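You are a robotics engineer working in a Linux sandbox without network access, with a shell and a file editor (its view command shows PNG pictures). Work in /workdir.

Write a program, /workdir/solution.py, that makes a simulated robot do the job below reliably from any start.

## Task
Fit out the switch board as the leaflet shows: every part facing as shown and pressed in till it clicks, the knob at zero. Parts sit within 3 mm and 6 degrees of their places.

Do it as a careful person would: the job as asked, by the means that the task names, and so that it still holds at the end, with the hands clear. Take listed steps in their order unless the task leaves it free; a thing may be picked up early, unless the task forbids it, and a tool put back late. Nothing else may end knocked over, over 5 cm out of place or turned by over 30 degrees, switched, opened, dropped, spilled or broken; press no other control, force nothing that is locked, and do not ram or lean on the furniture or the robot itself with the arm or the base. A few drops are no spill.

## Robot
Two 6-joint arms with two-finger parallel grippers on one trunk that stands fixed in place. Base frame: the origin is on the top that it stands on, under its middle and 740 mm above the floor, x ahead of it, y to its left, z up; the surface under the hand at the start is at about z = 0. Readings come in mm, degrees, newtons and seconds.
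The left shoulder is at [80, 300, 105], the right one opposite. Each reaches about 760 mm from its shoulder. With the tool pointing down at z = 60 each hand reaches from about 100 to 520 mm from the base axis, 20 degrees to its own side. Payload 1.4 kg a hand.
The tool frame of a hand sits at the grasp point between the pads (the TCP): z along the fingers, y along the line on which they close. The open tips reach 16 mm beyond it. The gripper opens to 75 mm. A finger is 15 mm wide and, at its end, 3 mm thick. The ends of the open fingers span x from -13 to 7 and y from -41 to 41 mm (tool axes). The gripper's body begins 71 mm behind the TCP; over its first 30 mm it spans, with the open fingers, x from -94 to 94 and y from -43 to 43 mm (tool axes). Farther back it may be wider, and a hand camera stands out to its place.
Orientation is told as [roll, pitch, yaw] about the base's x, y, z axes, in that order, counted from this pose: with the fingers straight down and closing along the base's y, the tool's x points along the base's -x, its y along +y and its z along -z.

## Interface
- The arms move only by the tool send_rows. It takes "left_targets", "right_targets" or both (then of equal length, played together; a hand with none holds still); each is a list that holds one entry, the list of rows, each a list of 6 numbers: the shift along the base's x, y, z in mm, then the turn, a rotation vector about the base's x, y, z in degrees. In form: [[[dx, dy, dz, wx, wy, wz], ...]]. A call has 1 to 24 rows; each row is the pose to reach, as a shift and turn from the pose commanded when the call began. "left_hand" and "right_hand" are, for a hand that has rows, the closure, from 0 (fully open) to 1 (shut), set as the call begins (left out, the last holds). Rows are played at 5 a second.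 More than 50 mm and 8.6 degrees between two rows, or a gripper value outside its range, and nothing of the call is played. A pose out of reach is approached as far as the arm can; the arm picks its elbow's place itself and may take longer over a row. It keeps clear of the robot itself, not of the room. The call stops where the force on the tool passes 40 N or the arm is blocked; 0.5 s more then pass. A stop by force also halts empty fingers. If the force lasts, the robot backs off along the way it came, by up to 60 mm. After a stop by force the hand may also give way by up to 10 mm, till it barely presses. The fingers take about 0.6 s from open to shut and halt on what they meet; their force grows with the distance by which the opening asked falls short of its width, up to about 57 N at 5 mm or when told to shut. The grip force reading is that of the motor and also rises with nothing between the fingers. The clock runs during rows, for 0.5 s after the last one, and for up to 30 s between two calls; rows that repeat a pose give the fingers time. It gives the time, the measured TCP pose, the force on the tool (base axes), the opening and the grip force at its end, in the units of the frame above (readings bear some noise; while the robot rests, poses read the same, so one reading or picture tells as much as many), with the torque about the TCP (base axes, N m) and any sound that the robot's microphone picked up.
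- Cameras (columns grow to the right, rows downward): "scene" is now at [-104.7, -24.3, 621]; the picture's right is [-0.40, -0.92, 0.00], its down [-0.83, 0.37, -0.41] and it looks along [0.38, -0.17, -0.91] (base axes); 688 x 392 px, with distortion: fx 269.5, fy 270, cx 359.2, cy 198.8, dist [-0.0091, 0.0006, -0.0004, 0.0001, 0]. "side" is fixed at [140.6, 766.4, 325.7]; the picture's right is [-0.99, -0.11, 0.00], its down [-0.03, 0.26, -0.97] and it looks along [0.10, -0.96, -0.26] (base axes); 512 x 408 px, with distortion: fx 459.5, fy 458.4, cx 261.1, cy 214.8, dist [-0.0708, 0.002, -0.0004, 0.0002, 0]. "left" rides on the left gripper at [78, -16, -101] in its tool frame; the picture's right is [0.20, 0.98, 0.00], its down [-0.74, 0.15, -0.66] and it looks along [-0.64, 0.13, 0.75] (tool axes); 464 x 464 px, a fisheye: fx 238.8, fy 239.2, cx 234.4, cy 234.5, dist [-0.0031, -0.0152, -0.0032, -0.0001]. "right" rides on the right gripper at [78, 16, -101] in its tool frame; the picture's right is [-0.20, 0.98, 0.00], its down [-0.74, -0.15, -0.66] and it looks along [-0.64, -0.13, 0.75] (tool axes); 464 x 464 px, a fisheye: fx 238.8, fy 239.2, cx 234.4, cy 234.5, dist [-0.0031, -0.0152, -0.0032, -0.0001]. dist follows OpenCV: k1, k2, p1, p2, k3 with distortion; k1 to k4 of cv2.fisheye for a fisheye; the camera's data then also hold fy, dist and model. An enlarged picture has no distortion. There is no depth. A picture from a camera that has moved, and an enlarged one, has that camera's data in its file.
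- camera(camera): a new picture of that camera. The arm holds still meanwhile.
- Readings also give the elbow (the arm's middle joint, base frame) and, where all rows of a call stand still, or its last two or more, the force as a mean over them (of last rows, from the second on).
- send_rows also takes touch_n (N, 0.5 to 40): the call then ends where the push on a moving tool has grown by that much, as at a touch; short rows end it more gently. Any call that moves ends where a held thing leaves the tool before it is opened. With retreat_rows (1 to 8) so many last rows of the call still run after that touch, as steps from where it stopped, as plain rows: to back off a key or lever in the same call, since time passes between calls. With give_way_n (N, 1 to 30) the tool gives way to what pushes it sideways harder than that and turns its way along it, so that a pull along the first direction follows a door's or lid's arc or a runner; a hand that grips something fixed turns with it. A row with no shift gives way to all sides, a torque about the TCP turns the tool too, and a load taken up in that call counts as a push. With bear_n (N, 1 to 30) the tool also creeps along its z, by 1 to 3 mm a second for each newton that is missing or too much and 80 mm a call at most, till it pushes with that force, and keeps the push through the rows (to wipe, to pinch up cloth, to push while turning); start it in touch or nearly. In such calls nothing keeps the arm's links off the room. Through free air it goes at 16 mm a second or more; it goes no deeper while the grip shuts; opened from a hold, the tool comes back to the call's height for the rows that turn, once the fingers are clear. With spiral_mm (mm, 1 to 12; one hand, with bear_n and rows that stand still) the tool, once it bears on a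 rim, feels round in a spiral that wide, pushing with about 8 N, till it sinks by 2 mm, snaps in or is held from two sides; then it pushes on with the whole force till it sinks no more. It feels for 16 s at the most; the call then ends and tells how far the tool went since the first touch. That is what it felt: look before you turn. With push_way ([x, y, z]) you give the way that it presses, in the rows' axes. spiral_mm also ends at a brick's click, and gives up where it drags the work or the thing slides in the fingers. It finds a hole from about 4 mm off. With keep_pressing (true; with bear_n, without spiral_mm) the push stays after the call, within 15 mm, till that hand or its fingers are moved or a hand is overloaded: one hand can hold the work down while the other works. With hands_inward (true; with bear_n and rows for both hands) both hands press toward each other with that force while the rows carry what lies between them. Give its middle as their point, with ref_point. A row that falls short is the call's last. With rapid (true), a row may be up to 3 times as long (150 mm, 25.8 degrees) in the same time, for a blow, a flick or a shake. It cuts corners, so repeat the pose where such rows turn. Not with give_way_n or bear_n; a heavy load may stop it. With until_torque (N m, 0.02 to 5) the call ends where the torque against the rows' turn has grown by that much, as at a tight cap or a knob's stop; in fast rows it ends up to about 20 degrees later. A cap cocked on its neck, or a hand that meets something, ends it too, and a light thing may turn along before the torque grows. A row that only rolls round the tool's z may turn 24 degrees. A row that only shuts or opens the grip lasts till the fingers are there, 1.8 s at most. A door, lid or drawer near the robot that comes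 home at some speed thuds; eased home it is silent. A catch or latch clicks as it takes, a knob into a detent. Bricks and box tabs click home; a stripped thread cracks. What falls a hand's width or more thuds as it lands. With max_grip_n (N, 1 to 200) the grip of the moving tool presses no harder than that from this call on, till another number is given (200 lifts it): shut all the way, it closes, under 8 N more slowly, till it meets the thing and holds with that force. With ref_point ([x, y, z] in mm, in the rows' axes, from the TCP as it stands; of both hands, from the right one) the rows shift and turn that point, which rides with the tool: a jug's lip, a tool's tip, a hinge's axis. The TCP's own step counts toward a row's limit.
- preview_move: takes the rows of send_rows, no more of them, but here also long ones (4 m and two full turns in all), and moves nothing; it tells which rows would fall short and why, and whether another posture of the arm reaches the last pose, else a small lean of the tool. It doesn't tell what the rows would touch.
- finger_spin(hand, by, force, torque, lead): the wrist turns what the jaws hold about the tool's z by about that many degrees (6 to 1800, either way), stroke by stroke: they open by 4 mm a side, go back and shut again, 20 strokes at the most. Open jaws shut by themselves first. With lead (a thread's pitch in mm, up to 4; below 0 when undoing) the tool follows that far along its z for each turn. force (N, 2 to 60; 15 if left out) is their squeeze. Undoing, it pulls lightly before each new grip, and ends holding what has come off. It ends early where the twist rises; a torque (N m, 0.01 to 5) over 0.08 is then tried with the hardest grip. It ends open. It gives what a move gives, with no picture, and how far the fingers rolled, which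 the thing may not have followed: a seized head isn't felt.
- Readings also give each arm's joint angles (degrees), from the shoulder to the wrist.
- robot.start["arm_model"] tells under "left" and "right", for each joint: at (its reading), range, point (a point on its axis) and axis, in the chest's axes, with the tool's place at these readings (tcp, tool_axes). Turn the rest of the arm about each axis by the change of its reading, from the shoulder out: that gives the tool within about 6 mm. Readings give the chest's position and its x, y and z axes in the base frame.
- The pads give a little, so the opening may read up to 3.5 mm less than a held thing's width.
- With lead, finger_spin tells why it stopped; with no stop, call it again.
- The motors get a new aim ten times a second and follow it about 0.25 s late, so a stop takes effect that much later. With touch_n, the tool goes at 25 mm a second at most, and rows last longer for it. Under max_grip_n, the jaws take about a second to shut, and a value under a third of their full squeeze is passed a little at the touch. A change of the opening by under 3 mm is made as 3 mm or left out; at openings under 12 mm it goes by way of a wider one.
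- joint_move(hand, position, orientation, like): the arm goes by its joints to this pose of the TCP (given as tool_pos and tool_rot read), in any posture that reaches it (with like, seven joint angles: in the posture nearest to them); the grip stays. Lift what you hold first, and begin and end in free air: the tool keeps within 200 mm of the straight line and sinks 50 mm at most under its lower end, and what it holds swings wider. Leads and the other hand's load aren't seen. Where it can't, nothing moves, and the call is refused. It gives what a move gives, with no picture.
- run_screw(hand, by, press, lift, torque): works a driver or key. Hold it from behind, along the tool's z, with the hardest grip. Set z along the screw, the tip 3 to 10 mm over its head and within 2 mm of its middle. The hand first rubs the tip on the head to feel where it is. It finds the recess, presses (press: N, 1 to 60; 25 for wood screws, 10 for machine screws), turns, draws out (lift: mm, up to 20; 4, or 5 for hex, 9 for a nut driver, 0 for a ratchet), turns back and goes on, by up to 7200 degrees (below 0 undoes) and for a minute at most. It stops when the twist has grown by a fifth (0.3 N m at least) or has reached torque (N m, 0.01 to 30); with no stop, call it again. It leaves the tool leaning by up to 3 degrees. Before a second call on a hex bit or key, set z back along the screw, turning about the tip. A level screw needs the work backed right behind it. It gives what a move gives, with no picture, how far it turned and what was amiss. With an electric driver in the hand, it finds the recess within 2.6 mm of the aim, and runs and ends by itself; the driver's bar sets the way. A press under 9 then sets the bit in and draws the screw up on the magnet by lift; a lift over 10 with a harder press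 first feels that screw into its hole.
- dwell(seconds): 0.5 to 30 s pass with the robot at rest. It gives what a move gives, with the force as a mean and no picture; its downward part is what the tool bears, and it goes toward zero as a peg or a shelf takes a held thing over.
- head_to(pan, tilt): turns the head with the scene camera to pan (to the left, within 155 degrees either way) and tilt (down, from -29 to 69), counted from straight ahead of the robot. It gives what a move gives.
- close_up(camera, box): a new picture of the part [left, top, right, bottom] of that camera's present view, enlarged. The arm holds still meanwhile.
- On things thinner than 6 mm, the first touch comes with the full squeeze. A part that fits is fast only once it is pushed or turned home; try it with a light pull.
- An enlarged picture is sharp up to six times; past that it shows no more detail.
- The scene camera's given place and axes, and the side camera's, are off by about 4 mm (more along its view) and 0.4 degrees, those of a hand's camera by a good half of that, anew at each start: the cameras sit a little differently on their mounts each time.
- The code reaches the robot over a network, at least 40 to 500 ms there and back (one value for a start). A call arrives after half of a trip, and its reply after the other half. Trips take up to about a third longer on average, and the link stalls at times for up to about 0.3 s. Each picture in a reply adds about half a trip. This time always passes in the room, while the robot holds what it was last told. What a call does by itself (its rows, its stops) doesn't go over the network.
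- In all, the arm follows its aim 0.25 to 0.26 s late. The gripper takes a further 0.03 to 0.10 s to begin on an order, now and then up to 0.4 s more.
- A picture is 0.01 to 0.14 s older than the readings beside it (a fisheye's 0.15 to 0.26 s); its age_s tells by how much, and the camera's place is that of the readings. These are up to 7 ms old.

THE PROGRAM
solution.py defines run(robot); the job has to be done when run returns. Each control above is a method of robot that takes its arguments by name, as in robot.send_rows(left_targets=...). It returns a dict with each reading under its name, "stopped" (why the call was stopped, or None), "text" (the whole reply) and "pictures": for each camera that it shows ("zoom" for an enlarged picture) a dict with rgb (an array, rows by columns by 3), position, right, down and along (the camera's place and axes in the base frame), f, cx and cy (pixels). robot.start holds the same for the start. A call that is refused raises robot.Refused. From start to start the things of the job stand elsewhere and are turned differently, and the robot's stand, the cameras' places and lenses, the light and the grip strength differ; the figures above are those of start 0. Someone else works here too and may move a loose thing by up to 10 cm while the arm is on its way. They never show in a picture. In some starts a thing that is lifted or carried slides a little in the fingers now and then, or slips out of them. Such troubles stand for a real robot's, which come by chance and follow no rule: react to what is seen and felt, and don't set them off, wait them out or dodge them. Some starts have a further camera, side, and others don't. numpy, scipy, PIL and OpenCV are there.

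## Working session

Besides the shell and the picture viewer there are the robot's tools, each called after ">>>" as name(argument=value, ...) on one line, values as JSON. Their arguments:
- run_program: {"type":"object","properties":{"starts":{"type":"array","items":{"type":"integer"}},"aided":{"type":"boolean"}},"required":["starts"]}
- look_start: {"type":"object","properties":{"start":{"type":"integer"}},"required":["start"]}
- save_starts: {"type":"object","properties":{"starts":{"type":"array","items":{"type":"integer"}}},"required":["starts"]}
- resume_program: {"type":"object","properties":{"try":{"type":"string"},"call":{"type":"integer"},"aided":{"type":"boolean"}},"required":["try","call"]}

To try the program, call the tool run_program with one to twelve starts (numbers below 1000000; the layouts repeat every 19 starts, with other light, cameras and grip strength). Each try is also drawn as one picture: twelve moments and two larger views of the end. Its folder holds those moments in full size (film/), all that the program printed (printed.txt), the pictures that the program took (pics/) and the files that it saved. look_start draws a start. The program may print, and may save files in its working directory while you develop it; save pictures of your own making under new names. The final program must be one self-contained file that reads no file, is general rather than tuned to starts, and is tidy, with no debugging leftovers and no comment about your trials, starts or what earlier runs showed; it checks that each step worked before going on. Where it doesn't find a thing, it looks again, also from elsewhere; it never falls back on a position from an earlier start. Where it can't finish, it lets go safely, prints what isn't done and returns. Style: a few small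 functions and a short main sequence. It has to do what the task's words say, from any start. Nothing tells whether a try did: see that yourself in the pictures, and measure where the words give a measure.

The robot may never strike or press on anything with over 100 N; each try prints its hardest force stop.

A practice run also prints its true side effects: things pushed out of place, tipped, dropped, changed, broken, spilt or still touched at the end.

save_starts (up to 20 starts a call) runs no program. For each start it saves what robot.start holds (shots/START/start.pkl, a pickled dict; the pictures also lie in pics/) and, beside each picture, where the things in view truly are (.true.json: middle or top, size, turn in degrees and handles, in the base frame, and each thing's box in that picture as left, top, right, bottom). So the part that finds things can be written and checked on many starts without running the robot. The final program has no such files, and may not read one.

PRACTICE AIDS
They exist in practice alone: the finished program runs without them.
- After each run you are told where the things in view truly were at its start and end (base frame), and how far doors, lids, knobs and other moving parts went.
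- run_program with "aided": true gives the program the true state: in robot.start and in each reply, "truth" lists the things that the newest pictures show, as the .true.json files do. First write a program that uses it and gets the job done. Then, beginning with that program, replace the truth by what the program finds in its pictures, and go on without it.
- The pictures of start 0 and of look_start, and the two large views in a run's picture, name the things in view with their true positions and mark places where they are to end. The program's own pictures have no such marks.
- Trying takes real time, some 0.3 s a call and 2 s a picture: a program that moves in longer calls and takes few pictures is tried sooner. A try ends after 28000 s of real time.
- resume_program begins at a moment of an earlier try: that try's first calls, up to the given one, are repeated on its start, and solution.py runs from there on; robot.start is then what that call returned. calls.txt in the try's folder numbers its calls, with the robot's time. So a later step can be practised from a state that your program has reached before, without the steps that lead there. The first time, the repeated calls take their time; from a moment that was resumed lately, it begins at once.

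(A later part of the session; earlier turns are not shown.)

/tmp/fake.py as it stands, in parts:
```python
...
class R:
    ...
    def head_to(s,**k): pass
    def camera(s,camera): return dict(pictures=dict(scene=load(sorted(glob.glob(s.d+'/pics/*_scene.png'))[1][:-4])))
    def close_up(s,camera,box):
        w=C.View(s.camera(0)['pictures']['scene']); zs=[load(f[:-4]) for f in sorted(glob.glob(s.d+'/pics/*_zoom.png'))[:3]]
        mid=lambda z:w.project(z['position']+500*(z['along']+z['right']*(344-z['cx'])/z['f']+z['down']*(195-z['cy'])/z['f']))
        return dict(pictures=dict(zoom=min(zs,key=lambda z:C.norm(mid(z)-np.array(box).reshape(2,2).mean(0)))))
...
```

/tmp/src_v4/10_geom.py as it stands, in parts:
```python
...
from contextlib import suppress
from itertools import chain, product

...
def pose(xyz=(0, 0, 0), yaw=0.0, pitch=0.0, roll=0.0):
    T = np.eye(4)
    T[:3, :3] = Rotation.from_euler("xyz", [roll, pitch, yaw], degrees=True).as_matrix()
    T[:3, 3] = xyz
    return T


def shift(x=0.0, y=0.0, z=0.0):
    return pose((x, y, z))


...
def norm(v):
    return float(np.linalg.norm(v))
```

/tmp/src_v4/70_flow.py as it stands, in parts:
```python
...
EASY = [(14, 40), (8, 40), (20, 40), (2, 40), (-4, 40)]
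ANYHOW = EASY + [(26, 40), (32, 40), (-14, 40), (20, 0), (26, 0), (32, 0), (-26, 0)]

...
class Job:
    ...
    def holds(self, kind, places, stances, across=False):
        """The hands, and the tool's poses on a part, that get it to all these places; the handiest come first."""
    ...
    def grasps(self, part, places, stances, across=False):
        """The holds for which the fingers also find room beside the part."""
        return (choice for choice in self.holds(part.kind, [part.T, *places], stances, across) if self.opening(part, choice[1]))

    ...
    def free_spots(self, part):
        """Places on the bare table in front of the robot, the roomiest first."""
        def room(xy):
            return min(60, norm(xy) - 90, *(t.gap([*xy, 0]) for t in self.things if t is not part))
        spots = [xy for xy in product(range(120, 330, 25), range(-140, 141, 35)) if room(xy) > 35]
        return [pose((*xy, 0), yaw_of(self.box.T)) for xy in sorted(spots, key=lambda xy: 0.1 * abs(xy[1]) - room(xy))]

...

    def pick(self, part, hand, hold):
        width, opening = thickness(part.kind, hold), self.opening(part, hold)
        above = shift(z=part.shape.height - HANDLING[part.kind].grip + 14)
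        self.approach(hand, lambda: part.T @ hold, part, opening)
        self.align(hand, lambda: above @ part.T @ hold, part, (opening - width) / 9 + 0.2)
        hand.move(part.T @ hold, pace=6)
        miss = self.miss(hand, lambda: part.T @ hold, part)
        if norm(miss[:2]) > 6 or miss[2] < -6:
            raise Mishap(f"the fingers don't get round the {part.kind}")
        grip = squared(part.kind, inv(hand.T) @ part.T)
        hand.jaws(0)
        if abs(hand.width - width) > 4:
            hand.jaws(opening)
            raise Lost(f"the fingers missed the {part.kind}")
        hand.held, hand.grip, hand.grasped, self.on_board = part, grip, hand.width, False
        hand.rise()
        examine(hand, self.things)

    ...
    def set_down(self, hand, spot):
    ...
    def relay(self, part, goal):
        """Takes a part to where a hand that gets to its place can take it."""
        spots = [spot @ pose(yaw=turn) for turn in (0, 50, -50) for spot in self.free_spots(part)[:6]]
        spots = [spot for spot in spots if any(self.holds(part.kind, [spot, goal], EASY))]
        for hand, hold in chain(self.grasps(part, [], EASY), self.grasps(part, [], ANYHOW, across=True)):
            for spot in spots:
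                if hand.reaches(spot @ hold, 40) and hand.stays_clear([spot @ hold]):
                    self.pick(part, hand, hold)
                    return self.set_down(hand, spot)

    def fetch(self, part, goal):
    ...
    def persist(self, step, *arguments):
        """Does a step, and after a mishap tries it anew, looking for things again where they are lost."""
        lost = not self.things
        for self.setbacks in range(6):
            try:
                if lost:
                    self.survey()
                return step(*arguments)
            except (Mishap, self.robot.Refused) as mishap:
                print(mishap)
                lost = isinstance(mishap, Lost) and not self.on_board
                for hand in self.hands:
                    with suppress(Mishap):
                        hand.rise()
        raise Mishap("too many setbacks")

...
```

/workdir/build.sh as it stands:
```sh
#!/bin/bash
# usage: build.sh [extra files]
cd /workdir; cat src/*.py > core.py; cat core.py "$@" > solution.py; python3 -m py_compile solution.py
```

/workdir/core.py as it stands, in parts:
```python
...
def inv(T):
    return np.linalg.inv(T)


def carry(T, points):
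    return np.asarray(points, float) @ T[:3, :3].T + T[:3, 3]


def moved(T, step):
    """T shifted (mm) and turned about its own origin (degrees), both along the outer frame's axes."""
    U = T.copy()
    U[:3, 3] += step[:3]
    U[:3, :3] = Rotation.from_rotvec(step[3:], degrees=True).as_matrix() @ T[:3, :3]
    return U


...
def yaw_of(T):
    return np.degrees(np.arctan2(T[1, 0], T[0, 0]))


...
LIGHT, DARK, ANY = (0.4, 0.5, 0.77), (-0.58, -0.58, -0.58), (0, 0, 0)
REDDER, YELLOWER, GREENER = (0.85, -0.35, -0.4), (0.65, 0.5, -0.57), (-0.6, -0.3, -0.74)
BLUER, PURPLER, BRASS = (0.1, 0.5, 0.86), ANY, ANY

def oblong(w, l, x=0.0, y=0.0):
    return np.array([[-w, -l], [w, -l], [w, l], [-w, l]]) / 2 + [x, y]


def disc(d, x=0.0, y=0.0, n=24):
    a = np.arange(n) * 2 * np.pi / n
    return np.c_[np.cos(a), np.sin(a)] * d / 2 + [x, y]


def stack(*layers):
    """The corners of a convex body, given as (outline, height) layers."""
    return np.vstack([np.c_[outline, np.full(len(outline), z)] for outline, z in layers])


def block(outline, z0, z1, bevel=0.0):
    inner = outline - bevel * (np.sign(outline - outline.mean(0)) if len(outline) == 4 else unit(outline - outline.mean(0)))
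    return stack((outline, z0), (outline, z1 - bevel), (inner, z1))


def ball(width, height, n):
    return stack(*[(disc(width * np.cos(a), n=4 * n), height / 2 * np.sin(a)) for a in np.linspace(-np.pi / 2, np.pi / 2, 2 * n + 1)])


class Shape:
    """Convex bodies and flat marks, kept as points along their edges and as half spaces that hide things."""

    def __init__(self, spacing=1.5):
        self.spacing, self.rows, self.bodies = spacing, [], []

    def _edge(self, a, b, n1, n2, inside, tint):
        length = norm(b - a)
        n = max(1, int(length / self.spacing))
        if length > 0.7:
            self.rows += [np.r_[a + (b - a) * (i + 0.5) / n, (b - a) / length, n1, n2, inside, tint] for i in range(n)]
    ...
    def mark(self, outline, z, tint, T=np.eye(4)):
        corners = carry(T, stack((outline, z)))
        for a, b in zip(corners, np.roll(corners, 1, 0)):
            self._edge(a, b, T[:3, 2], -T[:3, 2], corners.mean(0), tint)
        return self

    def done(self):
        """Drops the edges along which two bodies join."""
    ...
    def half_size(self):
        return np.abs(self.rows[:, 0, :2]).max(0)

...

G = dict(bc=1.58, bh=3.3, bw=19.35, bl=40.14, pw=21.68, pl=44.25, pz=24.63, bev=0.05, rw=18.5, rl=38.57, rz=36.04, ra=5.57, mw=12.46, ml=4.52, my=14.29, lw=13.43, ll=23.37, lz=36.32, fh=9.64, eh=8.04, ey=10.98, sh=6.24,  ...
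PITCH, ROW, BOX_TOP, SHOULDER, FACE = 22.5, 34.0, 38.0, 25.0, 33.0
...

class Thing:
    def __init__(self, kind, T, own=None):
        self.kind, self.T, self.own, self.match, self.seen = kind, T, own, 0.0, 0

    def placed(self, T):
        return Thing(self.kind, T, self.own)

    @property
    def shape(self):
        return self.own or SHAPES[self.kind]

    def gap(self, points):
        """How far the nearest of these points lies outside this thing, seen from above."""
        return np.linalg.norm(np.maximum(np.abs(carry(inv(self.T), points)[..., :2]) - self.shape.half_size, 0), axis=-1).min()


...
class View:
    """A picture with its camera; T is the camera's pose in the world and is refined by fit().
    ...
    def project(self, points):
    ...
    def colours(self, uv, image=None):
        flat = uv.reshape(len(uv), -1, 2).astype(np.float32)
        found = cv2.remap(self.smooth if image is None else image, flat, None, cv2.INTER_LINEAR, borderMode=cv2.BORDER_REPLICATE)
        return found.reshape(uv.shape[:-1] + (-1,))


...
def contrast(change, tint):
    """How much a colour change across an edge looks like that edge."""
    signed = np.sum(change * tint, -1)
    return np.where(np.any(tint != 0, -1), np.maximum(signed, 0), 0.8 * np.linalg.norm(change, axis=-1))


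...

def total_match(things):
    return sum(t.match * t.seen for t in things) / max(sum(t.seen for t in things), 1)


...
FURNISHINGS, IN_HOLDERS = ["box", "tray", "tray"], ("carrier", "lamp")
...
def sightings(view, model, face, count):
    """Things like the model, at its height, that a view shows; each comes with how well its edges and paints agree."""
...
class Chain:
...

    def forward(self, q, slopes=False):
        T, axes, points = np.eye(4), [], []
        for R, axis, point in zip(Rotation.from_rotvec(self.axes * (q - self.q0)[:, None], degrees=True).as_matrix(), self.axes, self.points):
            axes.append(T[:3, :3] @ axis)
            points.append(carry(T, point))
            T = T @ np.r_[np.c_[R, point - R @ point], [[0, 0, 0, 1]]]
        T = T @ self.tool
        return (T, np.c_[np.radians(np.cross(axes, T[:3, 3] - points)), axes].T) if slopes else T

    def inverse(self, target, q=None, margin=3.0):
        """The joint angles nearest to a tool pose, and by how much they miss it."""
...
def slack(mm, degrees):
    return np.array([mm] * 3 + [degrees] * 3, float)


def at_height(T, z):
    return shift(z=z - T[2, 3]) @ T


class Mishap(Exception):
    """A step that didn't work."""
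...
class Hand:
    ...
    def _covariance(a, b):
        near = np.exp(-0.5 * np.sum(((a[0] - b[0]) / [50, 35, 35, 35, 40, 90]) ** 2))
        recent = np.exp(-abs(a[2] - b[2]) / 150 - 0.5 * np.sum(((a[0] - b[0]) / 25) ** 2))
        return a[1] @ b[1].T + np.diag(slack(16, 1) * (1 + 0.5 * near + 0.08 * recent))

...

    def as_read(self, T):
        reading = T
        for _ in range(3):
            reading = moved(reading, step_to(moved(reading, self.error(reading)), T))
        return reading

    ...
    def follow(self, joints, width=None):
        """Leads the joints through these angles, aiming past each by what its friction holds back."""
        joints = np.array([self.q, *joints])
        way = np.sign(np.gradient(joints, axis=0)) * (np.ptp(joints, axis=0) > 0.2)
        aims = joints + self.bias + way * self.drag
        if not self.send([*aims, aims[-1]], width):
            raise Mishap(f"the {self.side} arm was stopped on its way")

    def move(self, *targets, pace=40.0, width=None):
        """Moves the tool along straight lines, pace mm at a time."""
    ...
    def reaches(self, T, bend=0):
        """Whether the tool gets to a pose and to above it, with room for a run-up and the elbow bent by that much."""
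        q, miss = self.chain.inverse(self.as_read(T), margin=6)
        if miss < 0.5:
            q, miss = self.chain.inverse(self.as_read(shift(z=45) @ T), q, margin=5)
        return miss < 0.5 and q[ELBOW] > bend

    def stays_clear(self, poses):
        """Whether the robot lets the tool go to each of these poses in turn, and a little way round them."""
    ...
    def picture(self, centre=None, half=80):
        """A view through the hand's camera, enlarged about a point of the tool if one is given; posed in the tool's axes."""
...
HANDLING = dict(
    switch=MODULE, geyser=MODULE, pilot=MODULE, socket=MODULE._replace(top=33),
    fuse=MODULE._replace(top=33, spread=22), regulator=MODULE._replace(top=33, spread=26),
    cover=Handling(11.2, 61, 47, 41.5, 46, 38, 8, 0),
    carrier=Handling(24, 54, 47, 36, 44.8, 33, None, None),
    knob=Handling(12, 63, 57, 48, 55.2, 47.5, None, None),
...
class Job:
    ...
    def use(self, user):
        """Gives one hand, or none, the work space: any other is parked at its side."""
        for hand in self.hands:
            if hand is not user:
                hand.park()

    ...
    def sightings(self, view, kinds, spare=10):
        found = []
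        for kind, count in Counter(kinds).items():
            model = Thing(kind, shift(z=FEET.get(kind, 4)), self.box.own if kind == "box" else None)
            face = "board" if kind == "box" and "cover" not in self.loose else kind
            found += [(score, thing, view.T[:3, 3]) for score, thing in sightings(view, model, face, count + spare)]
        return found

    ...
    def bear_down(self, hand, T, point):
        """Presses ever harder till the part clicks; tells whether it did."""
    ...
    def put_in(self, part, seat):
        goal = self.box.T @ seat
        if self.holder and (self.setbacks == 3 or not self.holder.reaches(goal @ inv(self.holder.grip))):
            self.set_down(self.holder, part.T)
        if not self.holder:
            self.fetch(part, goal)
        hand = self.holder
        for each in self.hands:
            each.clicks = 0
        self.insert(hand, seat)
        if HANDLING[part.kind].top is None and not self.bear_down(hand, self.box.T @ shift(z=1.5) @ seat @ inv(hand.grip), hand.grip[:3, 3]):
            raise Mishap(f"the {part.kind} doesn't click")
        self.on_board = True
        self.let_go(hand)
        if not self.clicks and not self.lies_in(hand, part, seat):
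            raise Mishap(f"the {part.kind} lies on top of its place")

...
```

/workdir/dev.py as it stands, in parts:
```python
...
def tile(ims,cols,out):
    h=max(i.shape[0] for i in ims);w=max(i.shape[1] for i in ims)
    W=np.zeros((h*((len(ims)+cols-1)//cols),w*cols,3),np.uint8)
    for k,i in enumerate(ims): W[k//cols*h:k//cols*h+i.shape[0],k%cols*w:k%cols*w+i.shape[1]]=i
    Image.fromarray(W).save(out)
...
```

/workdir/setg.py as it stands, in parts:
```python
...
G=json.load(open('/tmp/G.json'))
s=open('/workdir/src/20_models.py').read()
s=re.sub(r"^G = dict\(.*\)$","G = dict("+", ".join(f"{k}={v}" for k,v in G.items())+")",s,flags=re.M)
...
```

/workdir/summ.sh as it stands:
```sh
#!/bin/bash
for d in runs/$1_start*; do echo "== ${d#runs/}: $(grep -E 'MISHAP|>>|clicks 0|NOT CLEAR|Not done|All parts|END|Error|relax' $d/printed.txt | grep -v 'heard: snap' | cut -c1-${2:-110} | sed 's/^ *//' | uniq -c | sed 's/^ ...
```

```bash
cd /workdir && cat /tmp/plan2.py; ls /tmp/*.py; ls shots | head -50; cat exp/knob.py
```

```text
import sys,time; sys.path.insert(0,'/workdir')
from dev import *
import core as C,pickle
np.set_printoptions(precision=0,suppress=True,linewidth=200)
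class R: pass
C.Hand.park=lambda s:setattr(s,'parked',True); C.Hand.stays_clear=lambda s,p:True
def pick(s,p,h,hold):
    h.parked=False; s.h,s.hold,s.p=h,hold,p; t=np.degrees(np.arcsin((hold@C.DOWN)[2,0])); out.append(f'{h.side[0]}{t:.0f}'+('x' if abs(hold[1,1])<.5 and p.kind not in C.ROUND else '')+(f'@{hold[0,3]:.0f}' if p.kind=='cover' else ''))
def set_down(s,h,T): s.p.T=T; out.append(f'>({T[0,3]:.0f},{T[1,3]:.0f},{C.yaw_of(T):.0f})>')
C.Job.pick=pick; C.Job.set_down=set_down
for L in eval(sys.argv[1]):
    r=R(); r.start=pickle.load(open(f'/workdir/shots/{L}/start.pkl','rb')); j=C.Job(r); t0=time.time()
    th=truth_things(C,L); j.box=box=[t for t in th if t.kind=='box'][0]; out=[]
    f=lambda k:[t for t in th if t.kind==k][0].T
    j.things=th+[C.Thing('tray',C.at_height(f('cover')@C.shift(0,20),0)),C.Thing('tray',C.at_height(f('carrier')@C.shift(0,80),0))]
    for kind,c,rr in C.LEAFLET:
        p=min((t for t in j.things if t.kind==kind),key=lambda t:C.norm(t.T[:2,3]-box.T[:2,3])); out.append(' '+kind[:2]+':')
        try: j.fetch(p,box.T@C.shift(c*C.PITCH,rr*C.ROW,C.HANDLING[kind].seat))
        except C.Mishap as e: out.append('FAIL')
        j.things.remove(p)
    print(L,round(time.time()-t0),''.join(out),flush=True)
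/tmp/a.py
/tmp/b2.py
/tmp/c.py
/tmp/e1.py
/tmp/edge.py
/tmp/f1.py
/tmp/f2.py
/tmp/fake.py
/tmp/fake2.py
/tmp/k.py
/tmp/k2.py
/tmp/k3.py
/tmp/plan.py
/tmp/plan2.py
/tmp/q.py
/tmp/sag.py
/tmp/t1.py
/tmp/t2.py
/tmp/t3.py
/tmp/t4.py
/tmp/t5.py
/tmp/t6.py
/tmp/t7.py
0
1
10
11
12
13
14
15
16
17
18
2
3
4
5
6
7
8
9

def run(robot):
    job=Job(robot); job.survey()
    pv=robot.preview_move
    def clear(self,poses):
        path, q = [], self.aim
        for T in map(self.as_read, poses):
            was, q = q, self.chain.inverse(at_height(T, CRUISE))[0]
            path += [self.chain.forward(between) for between in np.linspace(was, q, 6)[1:]]
            path += [shift(x, y, 8) @ T for x, y in ((12, 0), (0, 12), (-12, 0), (0, -12))] + [self.chain.forward(q)]
        rows = [step_to(self.chain.forward(self.aim), T).round(2).tolist() for T in path]
        t=pv(**{self.side + "_targets": [rows]})["text"]
        print('PV',self.side,[ (T[:3,3].round(),round(lean_of(T@DOWN)),round(yaw_of(T)),self.chain.inverse(self.as_read(T))[0].round()) for T in poses],t[:420].replace('\n',' '))
        return "would meet" not in t
    Hand.stays_clear=clear
    seat=shift(-2.5*PITCH,-ROW,33)
    job.over("carrier",seat)
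    part=[t for t in job.things if t.kind=="knob"][0]
    job.things=[t for t in job.things if t.kind in ("box","tray","knob","lamp")]
    def pick(s,p,h,hold): print('PICK',h.side); raise Mishap('stop')
    Job.pick=pick
    try: job.fetch(part,job.box.T@shift(2*PITCH,ROW,47.5))
    except Mishap as e: print(e)
    print(' '*3300+'.')
```

```bash
cd /workdir && ./summ.sh 019 120 8; grep -h -A3 'relay' runs/019_start211/printed.txt | head -20; grep -h 'pick' runs/019_start211/printed.txt
```

```text
== 019_start211: NOT CLEAR left|NOT CLEAR right|3 NOT CLEAR left|3 NOT CLEAR right|6 NOT CLEAR left|MISHAP 1100.5 the fingers missed the cover|MISHAP 1157.1 the fingers missed the cover|9 NOT CLEAR right|
== 019_start213: MISHAP 440.2 the geyser isn't where it was|NOT CLEAR left|All parts have clicked home.|END 886.7|
== 019_start214: All parts have clicked home.|END 1247.5|
== 019_start215: All parts have clicked home.|END 1140.7|
== 019_start216: relax [ 1.8 -5.1 31. ]|All parts have clicked home.|END 1219.9|
== 019_start217: MISHAP 64.1 the switch isn't where it was|All parts have clicked home.|END 934.7|
== 019_start218: MISHAP 73.9 the switch isn't where it was|MISHAP 135.8 the switch is out of reach|relax [ 2.1 -4.7 32. ]|All parts have clicked home.|END 1231.3|
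== 019_start219: 15 NOT CLEAR right|MISHAP 725.3 the pilot isn't where it was|All parts have clicked home.|END 1076.9|
== 019_start222: All parts have clicked home.|END 1072.6|
== 019_start224: All parts have clicked home.|END 925.5|
== 019_start225: MISHAP 751.8 the cover lies on top of its place|MISHAP 764.1 the fingers missed the cover|All parts have clicked home.|END 941.8|
== 019_start226: All parts have clicked home.|END 1360.0|
  relay [ 120. -105.]
    #78 look 0.74 [ 1.81 -8.06 -6.49 -0.03  0.05  0.18]
    #79 examine 0.67 [ 0.07  0.02  0.02 -0.06  0.26 -0.02] cam [0.3  0.01 0.2 ] sq [ 0.37 -0.02  0.03]
   approach [  4.5    8.22 -67.33   0.26  -0.09   0.2 ] None
--
  relay [ 120. -105.]
    #105 look 0.78 [-0.37  0.43 -0.42  0.2  -0.1   0.12]
    #106 examine 0.62 [ 0.25  1.07 -0.29 -1.97  0.26 -0.24] cam [-0.   -0.32  0.05] sq [ 1.86 -3.15  0.68]
   approach [  3.18   0.96 -68.13  -1.52  -0.86  -0.02] None
--
  relay [ 120. -105.]
    #295 look 0.61 [-6.42 -0.3  -1.99  0.17 -0.4   0.96]
    #296 examine 0.91 [-0.02  0.01  0.03 -0.05 -0.1   0.05] cam [-0.16 -0.05  0.15] sq [ 0.37  0.49 -0.32]
   approach [  7.81   3.35 -82.3   -1.13  -0.24  -0.87] None
  pick left 14 180 [303.3   98.98   4.01] opening 62.25
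   pick [ 0.93 -1.49  1.47 -0.23 -0.19 -0.04] ('switch', 0.59, 167)
  pick left 14 180 [271.42 130.32   4.24] opening 62.25
   pick [ 1.79 -0.44  0.77 -0.22 -0.05 -0.05] ('switch', 0.41, 167)
  pick left 20 180 [240.1  161.7    4.12] opening 62.25
   pick [ 0.62  1.91 -1.28  0.07  0.19  0.34] ('switch', 0.47, 160)
  pick left 2 180 [208.34 192.42   4.2 ] opening 62.25
   pick [ 0.66  2.05 -0.09  0.48 -0.13  0.07] ('switch', 0.64, 206)
  pick right 8 0 [ 119.52 -107.88   -0.09] opening 62.25
   pick [ 0.34  1.68  2.    0.38 -0.24 -0.55] ('switch', 0.61, 203)
  pick left 14 -90 [176.74 223.77   4.3 ] opening 39.68
   pick [-2.22  1.64 -4.44  1.04  1.51  0.09] ('switch', 0.66, 201)
  pick right 14 0 [ 118.95 -104.96   -0.1 ] opening 62.25
   pick [-0.41 -0.43 -0.36  0.33  0.15  0.17] ('switch', 0.63, 201)
  pick right 14 0 [127.76 159.92   4.56] opening 62.25
   pick [ 0.82  0.02  0.7   0.13 -0.14 -0.18] ('socket', 0.83, 252)
  pick right 8 180 [215.48  72.47   3.98] opening 62.25
   pick [-0.06 -1.81 -1.7   0.09  0.28 -0.07] ('regulator', 0.73, 220)
  pick right 14 0 [171.56 117.     3.69] opening 62.25
   pick [-0.92 -0.26  0.11 -0.33 -0.29 -0.02] ('geyser', 0.72, 201)
  pick right 14 0 [ 63.25 110.83   3.92] opening 62.25
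   pick [-1.02  0.14 -1.21 -0.43 -0.05  0.35] ('pilot', 0.68, 146)
  pick right 14 0 [94.99 79.68  4.55] opening 62.25
   pick [-0.69  0.08 -1.11 -0.26  0.03 -0.33] ('fuse', 0.76, 174)
  pick right 20 180 [ 567.12 -308.14   24.46] opening 39.5
   pick [-1.53 -2.15 -4.77 -0.42  0.4   0.01] ('cover', 0.82, 463)
  pick right 20 180 [ 567.18 -304.24   23.96] opening 39.5
   pick [-1.98  0.18 -5.15  0.03  0.61  0.22] ('cover', 0.85, 468)
  pick right 20 180 [ 566.81 -304.41   23.97] opening 35.5
   pick [ 0.37 -0.81 -0.98 -0.01  0.02  0.06] ('cover', 0.83, 463)
  pick right 14 -80 [126.18  47.18   6.  ] opening 34.91
   pick [-1.06  0.15 -0.54 -0.15  0.23  0.23] ('carrier', 0.71, 62)
  pick right 32 -120 [ 637.18 -216.46    4.12] opening 44.870000000000005
   pick [-2.54 -3.71 -6.46 -0.5   0.53 -0.36] ('knob', 0.83, 86)
  pick right 32 -120 [ 637.22 -216.4     4.12] opening 40.870000000000005
   pick [ 0.04 -4.21 -3.35 -0.47  0.16 -1.32] ('knob', 0.81, 86)
  pick right 14 -80 [ 120.3  -105.15   -0.04] opening 40.870000000000005
   pick [ 0.79  1.44  2.71  0.25  0.06 -0.59] ('knob', 0.96, 86)
  pick right 14 0 [174.27  -0.22   6.67] opening 59.879999999999995
   pick [-0.93 -1.7  -1.92 -0.04 -0.13 -0.3 ] ('lamp', 0.76, 177)
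```

```bash
cd /workdir && python3 - <<'EOF'
import re
p='src/70_flow.py'; s=open(p).read()
def rep(a,b):
    global s
    assert s.count(a)==1,(s.count(a),a)
    s=s.replace(a,b)
rep("ANYHOW = EASY + [(26, 40), (32, 40), (-14, 40),","ANYHOW = EASY + [(26, 40), (32, 40), (36, 40), (-14, 40),")
rep('''    def pick(self, part, hand, hold):
''','''    def descend(self, hand, goal, part):
        """Lowers the open fingers round a part, and makes up for what they fall short."""
        lead = np.zeros(3)
        for _ in range(3):
            hand.move(shift(*lead) @ goal(), pace=6)
            miss = self.miss(hand, goal, part)
            if norm(miss[:2]) > 6 or miss[2] < -8:
                raise Mishap(f"the fingers don't get round the {part.kind}")
            if norm(miss[:2]) < 3.5 and miss[2] > -2:
                return
            lead += 0.5 * miss[:3]

    def pick(self, part, hand, hold):
''')
rep('''        hand.move(part.T @ hold, pace=6)
        miss = self.miss(hand, lambda: part.T @ hold, part)
        if norm(miss[:2]) > 6 or miss[2] < -6:
            raise Mishap(f"the fingers don't get round the {part.kind}")
''','''        self.descend(hand, lambda: part.T @ hold, part)
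''')
rep("range(-140, 141, 35)","range(-280, 281, 35)")
rep('''        spots = [spot @ pose(yaw=turn) for turn in (0, 50, -50) for spot in self.free_spots(part)[:6]]
        spots = [spot for spot in spots if any(self.holds(part.kind, [spot, goal], EASY))]
        for hand, hold in chain(self.grasps(part, [], EASY), self.grasps(part, [], ANYHOW, across=True)):
            for spot in spots:
                if hand.reaches(spot @ hold, 40) and hand.stays_clear([spot @ hold]):
                    self.pick(part, hand, hold)
                    return self.set_down(hand, spot)
''','''        spots = [spot @ pose(yaw=turn) for turn in (0, 50, -50) for spot in self.free_spots(part)[:20]]
        serves = lru_cache(None)(lambda i: any(self.holds(part.kind, [spots[i], goal], EASY)))
        for hand, hold in islice(chain(self.grasps(part, [], EASY), self.grasps(part, [], ANYHOW, across=True)), 8):
            for i, spot in enumerate(spots):
                if hand.reaches(spot @ hold, 40) and hand.stays_clear([spot @ hold]) and serves(i):
                    self.pick(part, hand, hold)
                    return self.set_down(hand, spot)
''')
rep('''        for self.setbacks in range(6):
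            try:
''','''        for setbacks in range(8):
            self.setbacks = setbacks
            try:
''')
open(p,'w').write(s)
p='src/10_geom.py'; s=open(p).read()
rep("from itertools import chain, product","from functools import lru_cache\nfrom itertools import chain, islice, product")
open(p,'w').write(s)
EOF
./build.sh exp/trace.py; time python3 /tmp/plan2.py "range(19)"
```

```text
0 4  sw:l14 sw:l20 sw:l14>(145,-35,-93)>r14 sw:l14>(145,-35,-93)>r14 sw:l14>(145,-35,-93)>r14 so:l20 re:r14 ge:l14 pi:l14 fu:l14 co:r2@17 ca:r14 kn:r14 la:r14
1 2  sw:l14 sw:l14 sw:l14 sw:l14 sw:l14 so:l14 re:l20 ge:l14 pi:l14 fu:l14 co:r14@19 ca:l14 kn:r14 la:l14
2 10  sw:l14 sw:l14 sw:l20 sw:l20 sw:l14>(120,-105,-49)>r14 so:r14 re:r8 ge:r14 pi:r14 fu:r14 co:r14@-41 ca:r14 kn:r36>(120,-105,-49)>r14 la:r14
3 2  sw:l14 sw:l14 sw:l14 sw:l14 sw:l14 so:l14 re:l14 ge:l14 pi:l8 fu:l14 co:r14@19 ca:l14 kn:r14 la:l14
4 2  sw:l14 sw:l14 sw:l14 sw:l14 sw:l14 so:l14 re:l14 ge:l14 pi:l8 fu:l14 co:r14@19 ca:l14 kn:r14 la:l14
5 4  sw:l14 sw:l20 sw:l14>(145,-35,-91)>r14 sw:l14>(145,-35,-91)>r14 sw:l14>(145,-35,-91)>r14 so:l20 re:r14 ge:l14 pi:l14 fu:l14 co:r14@19 ca:r14 kn:r14 la:r14
6 7  sw:l14>(170,0,-89)>r14 sw:l14>(170,0,-89)>r14 sw:l14>(170,0,-89)>r14 sw:l14>(170,0,-89)>r14 sw:l14>(170,0,-89)>r14 so:l14>(170,0,-89)>r14 re:r20 ge:l20 pi:l14 fu:l14 co:r2@17 ca:l14 kn:r14 la:r14
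7 2  sw:l14 sw:l14 sw:l14 sw:l14 sw:l14 so:l14 re:l20 ge:l14 pi:l14 fu:l14 co:r14@19 ca:l14 kn:r14 la:l14
8 2  sw:l14 sw:l14 sw:l14 sw:l14 sw:l14 so:l14 re:l20 ge:l14 pi:l8 fu:l14 co:r14@19 ca:l14 kn:r14 la:l14
9 2  sw:l14 sw:l14 sw:l14 sw:l14 sw:l14 so:l14 re:l14 ge:l14 pi:l8 fu:l14 co:r14@19 ca:l14 kn:r14 la:l14
10 4  sw:r14 sw:r14 sw:l14>(120,-105,-92)>r14 sw:l14>(120,-105,-92)>r14 sw:l14>(120,-105,-92)>r14 so:l14>(120,-105,-92)>r14 re:r14 ge:r14 pi:r20 fu:r14 co:r8@10 ca:r14 kn:r14 la:r14
11 2  sw:l14 sw:l14 sw:l14 sw:l14 sw:l14 so:l14 re:l14 ge:l14 pi:l14 fu:l14 co:r14@19 ca:l14 kn:r14 la:l14
12 3  sw:l14 sw:l20 sw:l20 sw:l14>(170,0,-103)>r14 sw:l14 so:l14 re:l14>(170,0,-103)>r14 ge:l14 pi:l14 fu:l14 co:r14@19 ca:l14 kn:r14 la:l14
13 5  sw:l20 sw:l20 sw:l14>(170,0,-90)>r14 sw:l14>(170,0,-90)>r14 sw:l14>(170,0,-90)>r14 so:l14>(170,0,-90)>r14 re:r20 ge:l14 pi:l14 fu:l14 co:r-4@16 ca:l14 kn:r14 la:r14
14 2  sw:l14 sw:l14 sw:l14 sw:l20 sw:l14 so:l14 re:l14>(170,0,-94)>r14 ge:l14 pi:l14 fu:l14 co:r14@19 ca:l14 kn:r14 la:l14
15 2  sw:l14 sw:l14 sw:l14 sw:l14 sw:l14 so:l14 re:l14 ge:l14 pi:l8 fu:l14 co:r14@19 ca:l14 kn:r14 la:l14
16 3  sw:l14 sw:l14 sw:l20 sw:l20 sw:l20 so:l14 re:l14>(170,0,-91)>r14 ge:l14 pi:l14 fu:l14 co:r14@19 ca:l14 kn:r14 la:r14
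17 6  sw:l20 sw:l14>(170,0,-90)>r14 sw:l14>(170,0,-90)>r14 sw:l14>(170,0,-90)>r14 sw:l14>(170,0,-90)>r14 so:l14>(170,0,-90)>r14 re:r20 ge:l20 pi:l14 fu:l14 co:r14@19 ca:l14 kn:r14 la:r14
18 4  sw:l14 sw:l14 sw:l20 sw:l14>(170,0,-84)>r14 sw:l14>(170,0,-84)>r14 so:l20 re:l14>(170,0,-84)>r14 ge:l14 pi:l14 fu:l14 co:r2@17 ca:l14 kn:r14 la:r14
real	1m10.109s
user	1m13.501s
sys	0m0.200s
```

```bash
cd /workdir && cp core.py /tmp/core_before.py && python3 - <<'EOF'
p='src/20_models.py'; s=open(p).read()
a=s.index("G = dict(bc="); b=s.index("class Thing:")
new='''PITCH, ROW, BOX_TOP, FACE = 22.5, 34.0, 38.0, 33.0


def box_shape():
    box = Shape(2.5).body(block(oblong(200, 150), 35.1, BOX_TOP), DARK).body(block(oblong(203, 153), 0, 35))
    box.mark(oblong(200, 150), 35.1, DARK).mark(oblong(60.3, 11.5, 0, 65.95), BOX_TOP, YELLOWER)
    for row, columns in ((1, (-2.5, -1.5, -0.5, 0.5, 2)), (-1, (-2.5, -1.5, -0.5, 1, 2.5))):
        for column in columns:
            box.mark(oblong(20.55 + PITCH * (column % 1 == 0), 40.9, column * PITCH, row * ROW), BOX_TOP, ANY)
    return box


def module_shape(tint, wide=False):
    body, plate = (41.8, 44.25) if wide else (19.35, 21.7)
    shape = Shape().body(stack((oblong(body - 3.15, 37), 0), (oblong(body, 40.15), 3.3), (oblong(body, 40.15), 24.65)), ANY)
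    return shape.body(block(oblong(plate, 44.25), 24.65, FACE, 0.05), tint)


def rocker_shape(tint, mark_tint):
    T = pose((0, 0, 36.05), roll=5.6)
    shape = module_shape(tint).body(carry(T, block(oblong(18.5, 38.55), -5, 0, 0.3)), tint)
    return shape.mark(oblong(12.45, 4.5, 0, 14.3), 0.1, mark_tint, T)


def socket_shape():
    socket = module_shape(LIGHT, wide=True)
    for hole in (disc(8.05, 0, 11), disc(6.25, -9.5, -11), disc(6.25, 9.5, -11)):
        socket.mark(hole, FACE, DARK)
    return socket


def regulator_shape():
    regulator = module_shape(BLUER, wide=True).mark(oblong(12.15, 4.05, -13.75, 19.35), FACE, REDDER)
    return regulator.body(block(disc(7, n=12), FACE, 43, 0.5), DARK)


def cover_shape():
    cover = Shape(2.5).body(block(oblong(220, 21.35), 0, 7.4), ANY)
    for way in (-1, 1):
        for bar in (oblong(220, 27.9, 0, way * 71.25), oblong(41.5, 46.65, way * 89.25, ROW), oblong(41.5, 46.65, way * 89.25, -ROW)):
            cover.body(block(bar, 0, 7.4), ANY)
    return cover


def pin(d, length, x=0.0, y=0.0, point=0.05, n=12):
    return stack((disc(d - 2 * point, x, y, n), 0), (disc(d, x, y, n), 0.75), (disc(d, x, y, n), length))


def lamp_shape():
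    lamp = Shape().body(rounded(block(oblong(31.85, 33.7), 17.85, 29.25), ball(8.15, 8.15, 3)), ANY)
    lamp.body(ball(32.2, 29.4, 6) + [0, 0, 36.3], LIGHT).mark(disc(31.9, n=32), 33.3, LIGHT)
    for d, x, y in ((7, 0, 11), (4.65, -9.5, -11), (4.65, 9.5, -11)):
        lamp.body(pin(d, 13.8, x, y), ANY)
    return lamp


def knob_shape():
    knob = Shape().body(block(disc(26.7), 0, 5.6), ANY).body(block(disc(26.85), 5.6, 17, 1.45), ANY)
    return knob.mark(oblong(3.15, 11, 0, 6.75), 17, LIGHT)


def tray_shape():
    """Only a tray's rim is kept, since it hides nothing."""
    tray = Shape(4).body(stack(*[(rounded(oblong(223, 233), disc(d, n=16)), z) for d, z in ((19, 0), (23, 17))]), DARK_BLUE)
    tray.bodies = []
    return tray


def finger_shape(side):
    """One finger in the tool's axes, with its pad at y = 0."""
    sections = [(16, -4, 5.7, 0.3, 2.7), (14.5, -7.7, 5.9, 0.3, 3.3), (-11, -29.4, 5.8, 1, 7.9),
                (-28, -45.5, 6.1, 2.4, 14.6), (-52, -95, 8, 2, 25), (-62, -95, 8, 2, 25)]
    layers = [(np.array([[back, inner], [front, inner], [front, outer], [back, outer]]) * [1, side], z)
              for z, back, front, inner, outer in sections]
    finger = Shape(1.0).body(stack(*layers[:3]), DARK).body(stack(*layers[2:4]), DARK)
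    finger.body(stack(*layers[3:5])).body(stack(*layers[4:]))
    finger.rows = [row for row in finger.rows if abs(row[5]) > 0.1 or row[2] > 15]
    return finger


SHAPES = {kind: shape.done() for kind, shape in dict(
    box=box_shape(), tray=tray_shape(), cover=cover_shape(), socket=socket_shape(), regulator=regulator_shape(),
    switch=rocker_shape(LIGHT, (0, -0.7, -0.7)), geyser=rocker_shape(REDDER, (0, 0.7, 0.7)),
    pilot=module_shape(LIGHT).body(block(oblong(13.45, 23.35), FACE, 36.3, 0.5), GREENER),
    fuse=module_shape(YELLOWER).mark(disc(9.65), FACE, DARK), lamp=lamp_shape(), knob=knob_shape(),
    carrier=Shape().body(block(disc(16.9), 14, 30, 0.9), ANY).body(pin(8, 14, point=0.75, n=16), ANY),
    finger=finger_shape(1), thumb=finger_shape(-1), palm=Shape().body(block(oblong(112, 90, -39), -140, -60))).items()}


'''
s=s[:a]+new+s[b:]
s=s.replace("BLUER, PURPLER, BRASS = (0.1, 0.5, 0.86), ANY, ANY","BLUER, DARK_BLUE = (0.1, 0.5, 0.86), (-0.85, -0.5, 0)")
s=s.replace('''class Shape:
''','''def rounded(corners, tool):
    """Corners swept by a disc or a ball."""
    return (corners[:, None] + tool).reshape(-1, corners.shape[1])


class Shape:
''')
open(p,'w').write(s)
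EOF
./build.sh exp/trace.py; grep -n "SHOULDER" src/*.py; python3 - <<'EOF'
import sys; sys.path[:0]=['/tmp','/workdir']
import core as A, core_before as B, numpy as np
from scipy.spatial import cKDTree
for k in B.SHAPES:
    a,b=A.SHAPES[k],B.SHAPES[k]
    if len(b.rows):
        d=cKDTree(b.rows[:,0]).query(a.rows[:,0])[0]; e=cKDTree(a.rows[:,0]).query(b.rows[:,0])[0]
        print(k,len(a.rows),len(b.rows),len(a.bodies),len(b.bodies),d.max().round(2),e.max().round(2),np.median(d).round(3), a.half_size.round(2), b.half_size.round(2))
EOF
```

```text
cover 1200 1200 7 7 0.03 0.03 0.011 [110.   85.2] [110.   85.2]
tray 564 564 0 0 0.0 0.0 0.0 [123. 128.] [123. 128.]
box 1136 1136 2 2 0.01 0.01 0.005 [100.  75.] [100.  75.]
switch 662 662 3 3 0.03 0.03 0.01 [10.85 22.12] [10.84 22.12]
geyser 662 662 3 3 0.03 0.03 0.01 [10.85 22.12] [10.84 22.12]
socket 708 708 2 2 0.02 0.02 0.01 [22.12 22.12] [22.14 22.12]
regulator 764 764 3 3 0.02 0.02 0.01 [22.12 22.12] [22.14 22.12]
pilot 584 584 3 3 0.02 0.02 0.01 [10.85 22.12] [10.84 22.12]
fuse 510 510 2 2 0.02 0.02 0.01 [10.85 22.12] [10.84 22.12]
lamp 1980 1944 5 5 0.95 0.06 0.018 [20.   20.92] [20.02 20.94]
knob 402 402 2 2 0.02 0.02 0.016 [13.42 13.42] [13.44 13.44]
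finger 229 229 4 4 0.0 0.0 0.0 [45.16 14.46] [45.16 14.46]
thumb 229 229 4 4 0.0 0.0 0.0 [45.16 14.46] [45.16 14.46]
carrier 512 512 2 2 0.05 0.05 0.016 [8.45 8.45] [8.46 8.46]
```

```bash
cd /workdir && sed -i 's/(disc(d, x, y, n), 0.75)/(disc(d, x, y, n), 0.65)/' src/20_models.py && ./build.sh && awk 'length>130 {print FILENAME":"FNR": "length": "$0}' src/*.py; python3 -m pyflakes core.py 2>&1 | head
```

```text
src/20_models.py:30: 134:     return stack(*[(disc(width * np.cos(a), n=4 * n), height / 2 * np.sin(a)) for a in np.linspace(-np.pi / 2, np.pi / 2, 2 * n + 1)])
src/20_models.py:71: 131:                 rows = rows[np.any(probes @ planes[:, :3].T + planes[:, 3] > 0, 1) | (np.sum(rows[:, a] * rows[:, b], 1) < -0.999)]
src/20_models.py:136: 134:         for bar in (oblong(220, 27.9, 0, way * 71.25), oblong(41.5, 46.65, way * 89.25, ROW), oblong(41.5, 46.65, way * 89.25, -ROW)):
src/30_fit.py:51: 147:             near = np.flatnonzero(~out & (np.linalg.norm(np.cross(rays, centre - e), axis=1) < np.linalg.norm(corners - centre, axis=1).max() + 2))
src/30_fit.py:151: 143:     slopes = np.stack([view.project(carry(view.T @ inv(moved(view.T, 0.1 * e)), centres)) - view.project(centres) for e in np.eye(6)], -1) * 10
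src/30_fit.py:155: 143:     strength = contrast(view.colours(spots + pace * normal[:, None], soft) - view.colours(spots - pace * normal[:, None], soft), tint[:, None])
src/35_find.py:10: 141:     board=(46, [("tan", oblong(220, 170)), (None, oblong(140, 116)), ("white", oblong(86, 36, -22, 34)), ("red", oblong(16, 36, -11, -34))]),
src/35_find.py:17: 134:     socket=(33, [("white", oblong(43, 43)), ("hole", disc(5, 0, 11)), ("hole", disc(3.5, -9.5, -11)), ("hole", disc(3.5, 9.5, -11))]),
src/35_find.py:89: 143:         return (a.kind == "tray") == (b.kind == "tray") and any(p.gap(q.T[:3, 3]) < 0.8 * q.shape.half_size.min() for p, q in ((a, b), (b, a)))
src/40_kin.py:21: 142:         for R, axis, point in zip(Rotation.from_rotvec(self.axes * (q - self.q0)[:, None], degrees=True).as_matrix(), self.axes, self.points):
src/50_hand.py:67: 132:         K = np.block([[self._covariance(a, b) for b, _ in past] for a, _ in past]) + np.diag(np.tile(slack(0.02, 0.002), len(past)))
src/50_hand.py:149: 138:         self.follow([self.chain.inverse(at_height(U, max(floor, U[2, 3])), q)[0] for q in joints for U in [self.chain.forward(q)]], width)
src/60_job.py:40: 135:     view, things = hand.picture(None if hand.held.kind == "cover" else np.array([0, 0, 18])), [t for t in things if t is not hand.held]
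src/70_flow.py:303: 141:         if HANDLING[part.kind].top is None and not self.bear_down(hand, self.box.T @ shift(z=1.5) @ seat @ inv(hand.grip), hand.grip[:3, 3]):
python3.13: No module named pyflakes
```

```bash
cd /workdir && python3 - <<'EOF'
def edit(p,pairs):
    s=open(p).read()
    for a,b in pairs:
        assert s.count(a)==1,(p,s.count(a),a)
        s=s.replace(a,b)
    open(p,'w').write(s)
edit('src/20_models.py',[
('''    return stack(*[(disc(width * np.cos(a), n=4 * n), height / 2 * np.sin(a)) for a in np.linspace(-np.pi / 2, np.pi / 2, 2 * n + 1)])
''','''    latitudes = np.linspace(-np.pi / 2, np.pi / 2, 2 * n + 1)
    return stack(*[(disc(width * np.cos(a), n=4 * n), height / 2 * np.sin(a)) for a in latitudes])
'''),
('''                rows = rows[np.any(probes @ planes[:, :3].T + planes[:, 3] > 0, 1) | (np.sum(rows[:, a] * rows[:, b], 1) < -0.999)]
''','''                is_mark = np.sum(rows[:, a] * rows[:, b], 1) < -0.999
                rows = rows[is_mark | np.any(probes @ planes[:, :3].T + planes[:, 3] > 0, 1)]
'''),
('''        for bar in (oblong(220, 27.9, 0, way * 71.25), oblong(41.5, 46.65, way * 89.25, ROW), oblong(41.5, 46.65, way * 89.25, -ROW)):
''','''        for bar in [oblong(220, 27.9, 0, way * 71.25)] + [oblong(41.5, 46.65, way * 89.25, y) for y in (ROW, -ROW)]:
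'''),
('''    """Convex bodies and flat marks, kept as points along their edges and as half spaces that hide things."""
''','''    """Convex bodies and flat marks, kept as half spaces that hide things and as rows for points along their edges.

    A row holds the point, the edge's direction, the normals of its two faces, a point inside, and the tint."""
'''),
])
edit('src/30_fit.py',[
('''            near = np.flatnonzero(~out & (np.linalg.norm(np.cross(rays, centre - e), axis=1) < np.linalg.norm(corners - centre, axis=1).max() + 2))
''','''            radius = np.linalg.norm(corners - centre, axis=1).max()
            near = np.flatnonzero(~out & (np.linalg.norm(np.cross(rays, centre - e), axis=1) < radius + 2))
'''),
('''    slopes = np.stack([view.project(carry(view.T @ inv(moved(view.T, 0.1 * e)), centres)) - view.project(centres) for e in np.eye(6)], -1) * 10
''','''    nudged = [carry(view.T @ inv(moved(view.T, 0.1 * axis)), centres) for axis in np.eye(6)]
    slopes = np.stack([view.project(p) - view.project(centres) for p in nudged], -1) * 10
'''),
('''    strength = contrast(view.colours(spots + pace * normal[:, None], soft) - view.colours(spots - pace * normal[:, None], soft), tint[:, None])
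''','''    inner, outer = (view.colours(spots + way * pace * normal[:, None], soft) for way in (1, -1))
    strength = contrast(inner - outer, tint[:, None])
'''),
('''def total_match(things):
''','''def total_match(things):
'''),
])
edit('src/35_find.py',[
('''(None, oblong(140, 116)), ("white", oblong(86, 36, -22, 34)), ("red", oblong(16, 36, -11, -34))]),''','''(None, oblong(140, 116)),
                ("white", oblong(86, 36, -22, 34)), ("red", oblong(16, 36, -11, -34))]),'''),
('''("hole", disc(5, 0, 11)), ("hole", disc(3.5, -9.5, -11)), ("hole", disc(3.5, 9.5, -11))]),''','''("hole", disc(5, 0, 11)),
                 ("hole", disc(3.5, -9.5, -11)), ("hole", disc(3.5, 9.5, -11))]),'''),
('''        return (a.kind == "tray") == (b.kind == "tray") and any(p.gap(q.T[:3, 3]) < 0.8 * q.shape.half_size.min() for p, q in ((a, b), (b, a)))
''','''        overlap = any(p.gap(q.T[:3, 3]) < 0.8 * q.shape.half_size.min() for p, q in ((a, b), (b, a)))
        return overlap and (a.kind == "tray") == (b.kind == "tray")
'''),
])
edit('src/40_kin.py',[
('''        for R, axis, point in zip(Rotation.from_rotvec(self.axes * (q - self.q0)[:, None], degrees=True).as_matrix(), self.axes, self.points):
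''','''        turns = Rotation.from_rotvec(self.axes * (q - self.q0)[:, None], degrees=True).as_matrix()
        for R, axis, point in zip(turns, self.axes, self.points):
'''),
('''    def forward(self, q, slopes=False):
''','''    def forward(self, q, slopes=False):
        """The tool's pose, and on request its step for a degree of each joint."""
'''),
])
edit('src/50_hand.py',[
('''        K = np.block([[self._covariance(a, b) for b, _ in past] for a, _ in past]) + np.diag(np.tile(slack(0.02, 0.002), len(past)))
        self.weights = np.linalg.solve(K, np.concatenate([e for _, e in past])).reshape(-1, 6)
''','''        K = np.block([[self._covariance(a, b) for b, _ in past] for a, _ in past])
        noise = np.diag(np.tile(slack(0.02, 0.002), len(past)))
        self.weights = np.linalg.solve(K + noise, np.concatenate([e for _, e in past])).reshape(-1, 6)
'''),
('''        self.follow([self.chain.inverse(at_height(U, max(floor, U[2, 3])), q)[0] for q in joints for U in [self.chain.forward(q)]], width)
''','''        poses = [at_height(U, max(floor, U[2, 3])) for U in map(self.chain.forward, joints)]
        self.follow([self.chain.inverse(U, q)[0] for U, q in zip(poses, joints)], width)
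'''),
('''    def as_read(self, T):
''','''    def as_read(self, T):
        """What the readings will say when the tool is at a pose."""
'''),
])
edit('src/60_job.py',[
('''    view, things = hand.picture(None if hand.held.kind == "cover" else np.array([0, 0, 18])), [t for t in things if t is not hand.held]
''','''    view = hand.picture(None if hand.held.kind == "cover" else np.array([0, 0, 18]))
    things = [t for t in things if t is not hand.held]
'''),
])
edit('src/70_flow.py',[
('''        if HANDLING[part.kind].top is None and not self.bear_down(hand, self.box.T @ shift(z=1.5) @ seat @ inv(hand.grip), hand.grip[:3, 3]):
''','''        home = self.box.T @ shift(z=1.5) @ seat @ inv(hand.grip)
        if HANDLING[part.kind].top is None and not self.bear_down(hand, home, hand.grip[:3, 3]):
'''),
("self.setbacks == 3 or","self.setbacks % 4 == 3 or"),
])
EOF
./build.sh exp/trace.py; awk 'length>130 {print FILENAME":"FNR": "length": "$0}' src/*.py; wc -l core.py; cp -r src /tmp/src_v5
```

```text
1288 core.py
```

>>> look_start(start=230)

```text
t: 0.0
left_tool_pos: [306.4, 293.6, 133.9]
left_tool_rot: [-0.8, 0.4, 0.2]
left_wrist_force: [-0.6, -1.1, -0.9]
left_wrist_torque: [0.01, -0.01, -0.02]
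left_width: 75.0
left_gripper_force: 0.1
left_joint angles: [0.8, 4.4, 0.0, 98.1, 77.9, 89.2, 1.0]
left_elbow: [100.0, 299.1, 368.0]
right_tool_pos: [398.1, -293.3, 121.3]
right_tool_rot: [0.8, 1.1, -0.3]
right_wrist_force: [0.2, -0.3, -0.6]
right_wrist_torque: [-0.03, -0.03, -0.02]
right_width: 75.0
right_gripper_force: 0.1
right_joint angles: [0.6, 25.8, 0.0, 73.8, 81.4, 89.2, 1.0]
right_elbow: [194.9, -298.0, 343.0]
chest position: [-0.1, 0.0, 105.1]
chest axes: [[1.0, 0.0, 0.0], [0.0, 1.0, 0.0], [0.0, 0.0, 1.0]]
head pan, tilt: [5.0, 57.2]
pictures: runs/021_start230/pics/000_scene.png, runs/021_start230/pics/000_right.png, runs/021_start230/pics/000_left.png, runs/021_start230/pics/000_side.png
```

View /workdir/runs/021_start230/pics/000_scene.png

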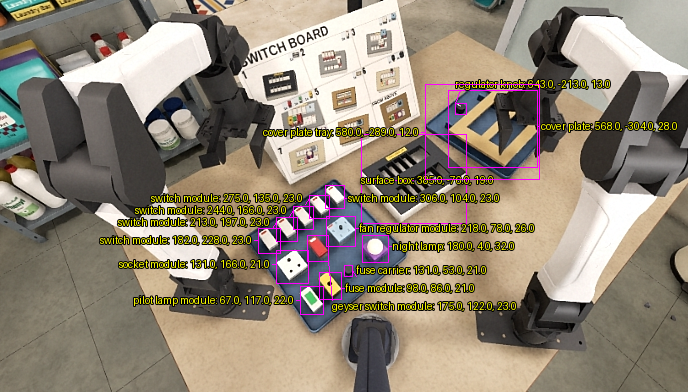

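```bash
cd /workdir && cat > exp/leaf.py <<'EOF'

def run(robot):
    job=Job(robot); job.use(None)
    robot.head_to(pan=0, tilt=45)
    whole=View(robot.camera(camera="scene")["pictures"]["scene"])
    big=job.sightings(whole, FURNISHINGS, 0)
    box=max((s for s in big if s[1].kind=="box"),key=lambda s:s[0])[1]
    c=carry(box.T,[0,190,90]); print(box.T[:3,3],yaw_of(box.T),whole.project(c))
    robot.head_to(pan=float(np.degrees(np.arctan2(c[1],c[0]+105))), tilt=42)
    whole=View(robot.camera(camera="scene")["pictures"]["scene"])
    u,v=whole.project(c); print(u,v)
    z=robot.close_up(camera="scene",box=[u-100,max(v-85,0),u+100,v+85])["pictures"]["zoom"]
    cv2.imwrite("leaf.png",np.asarray(z["rgb"])[...,::-1])
    import pickle; pickle.dump((dict(z),box.T),open("leaf.pkl","wb"))
    print(' '*3300+'.')
EOF
./build.sh exp/leaf.py
```

```text
(no output)
```

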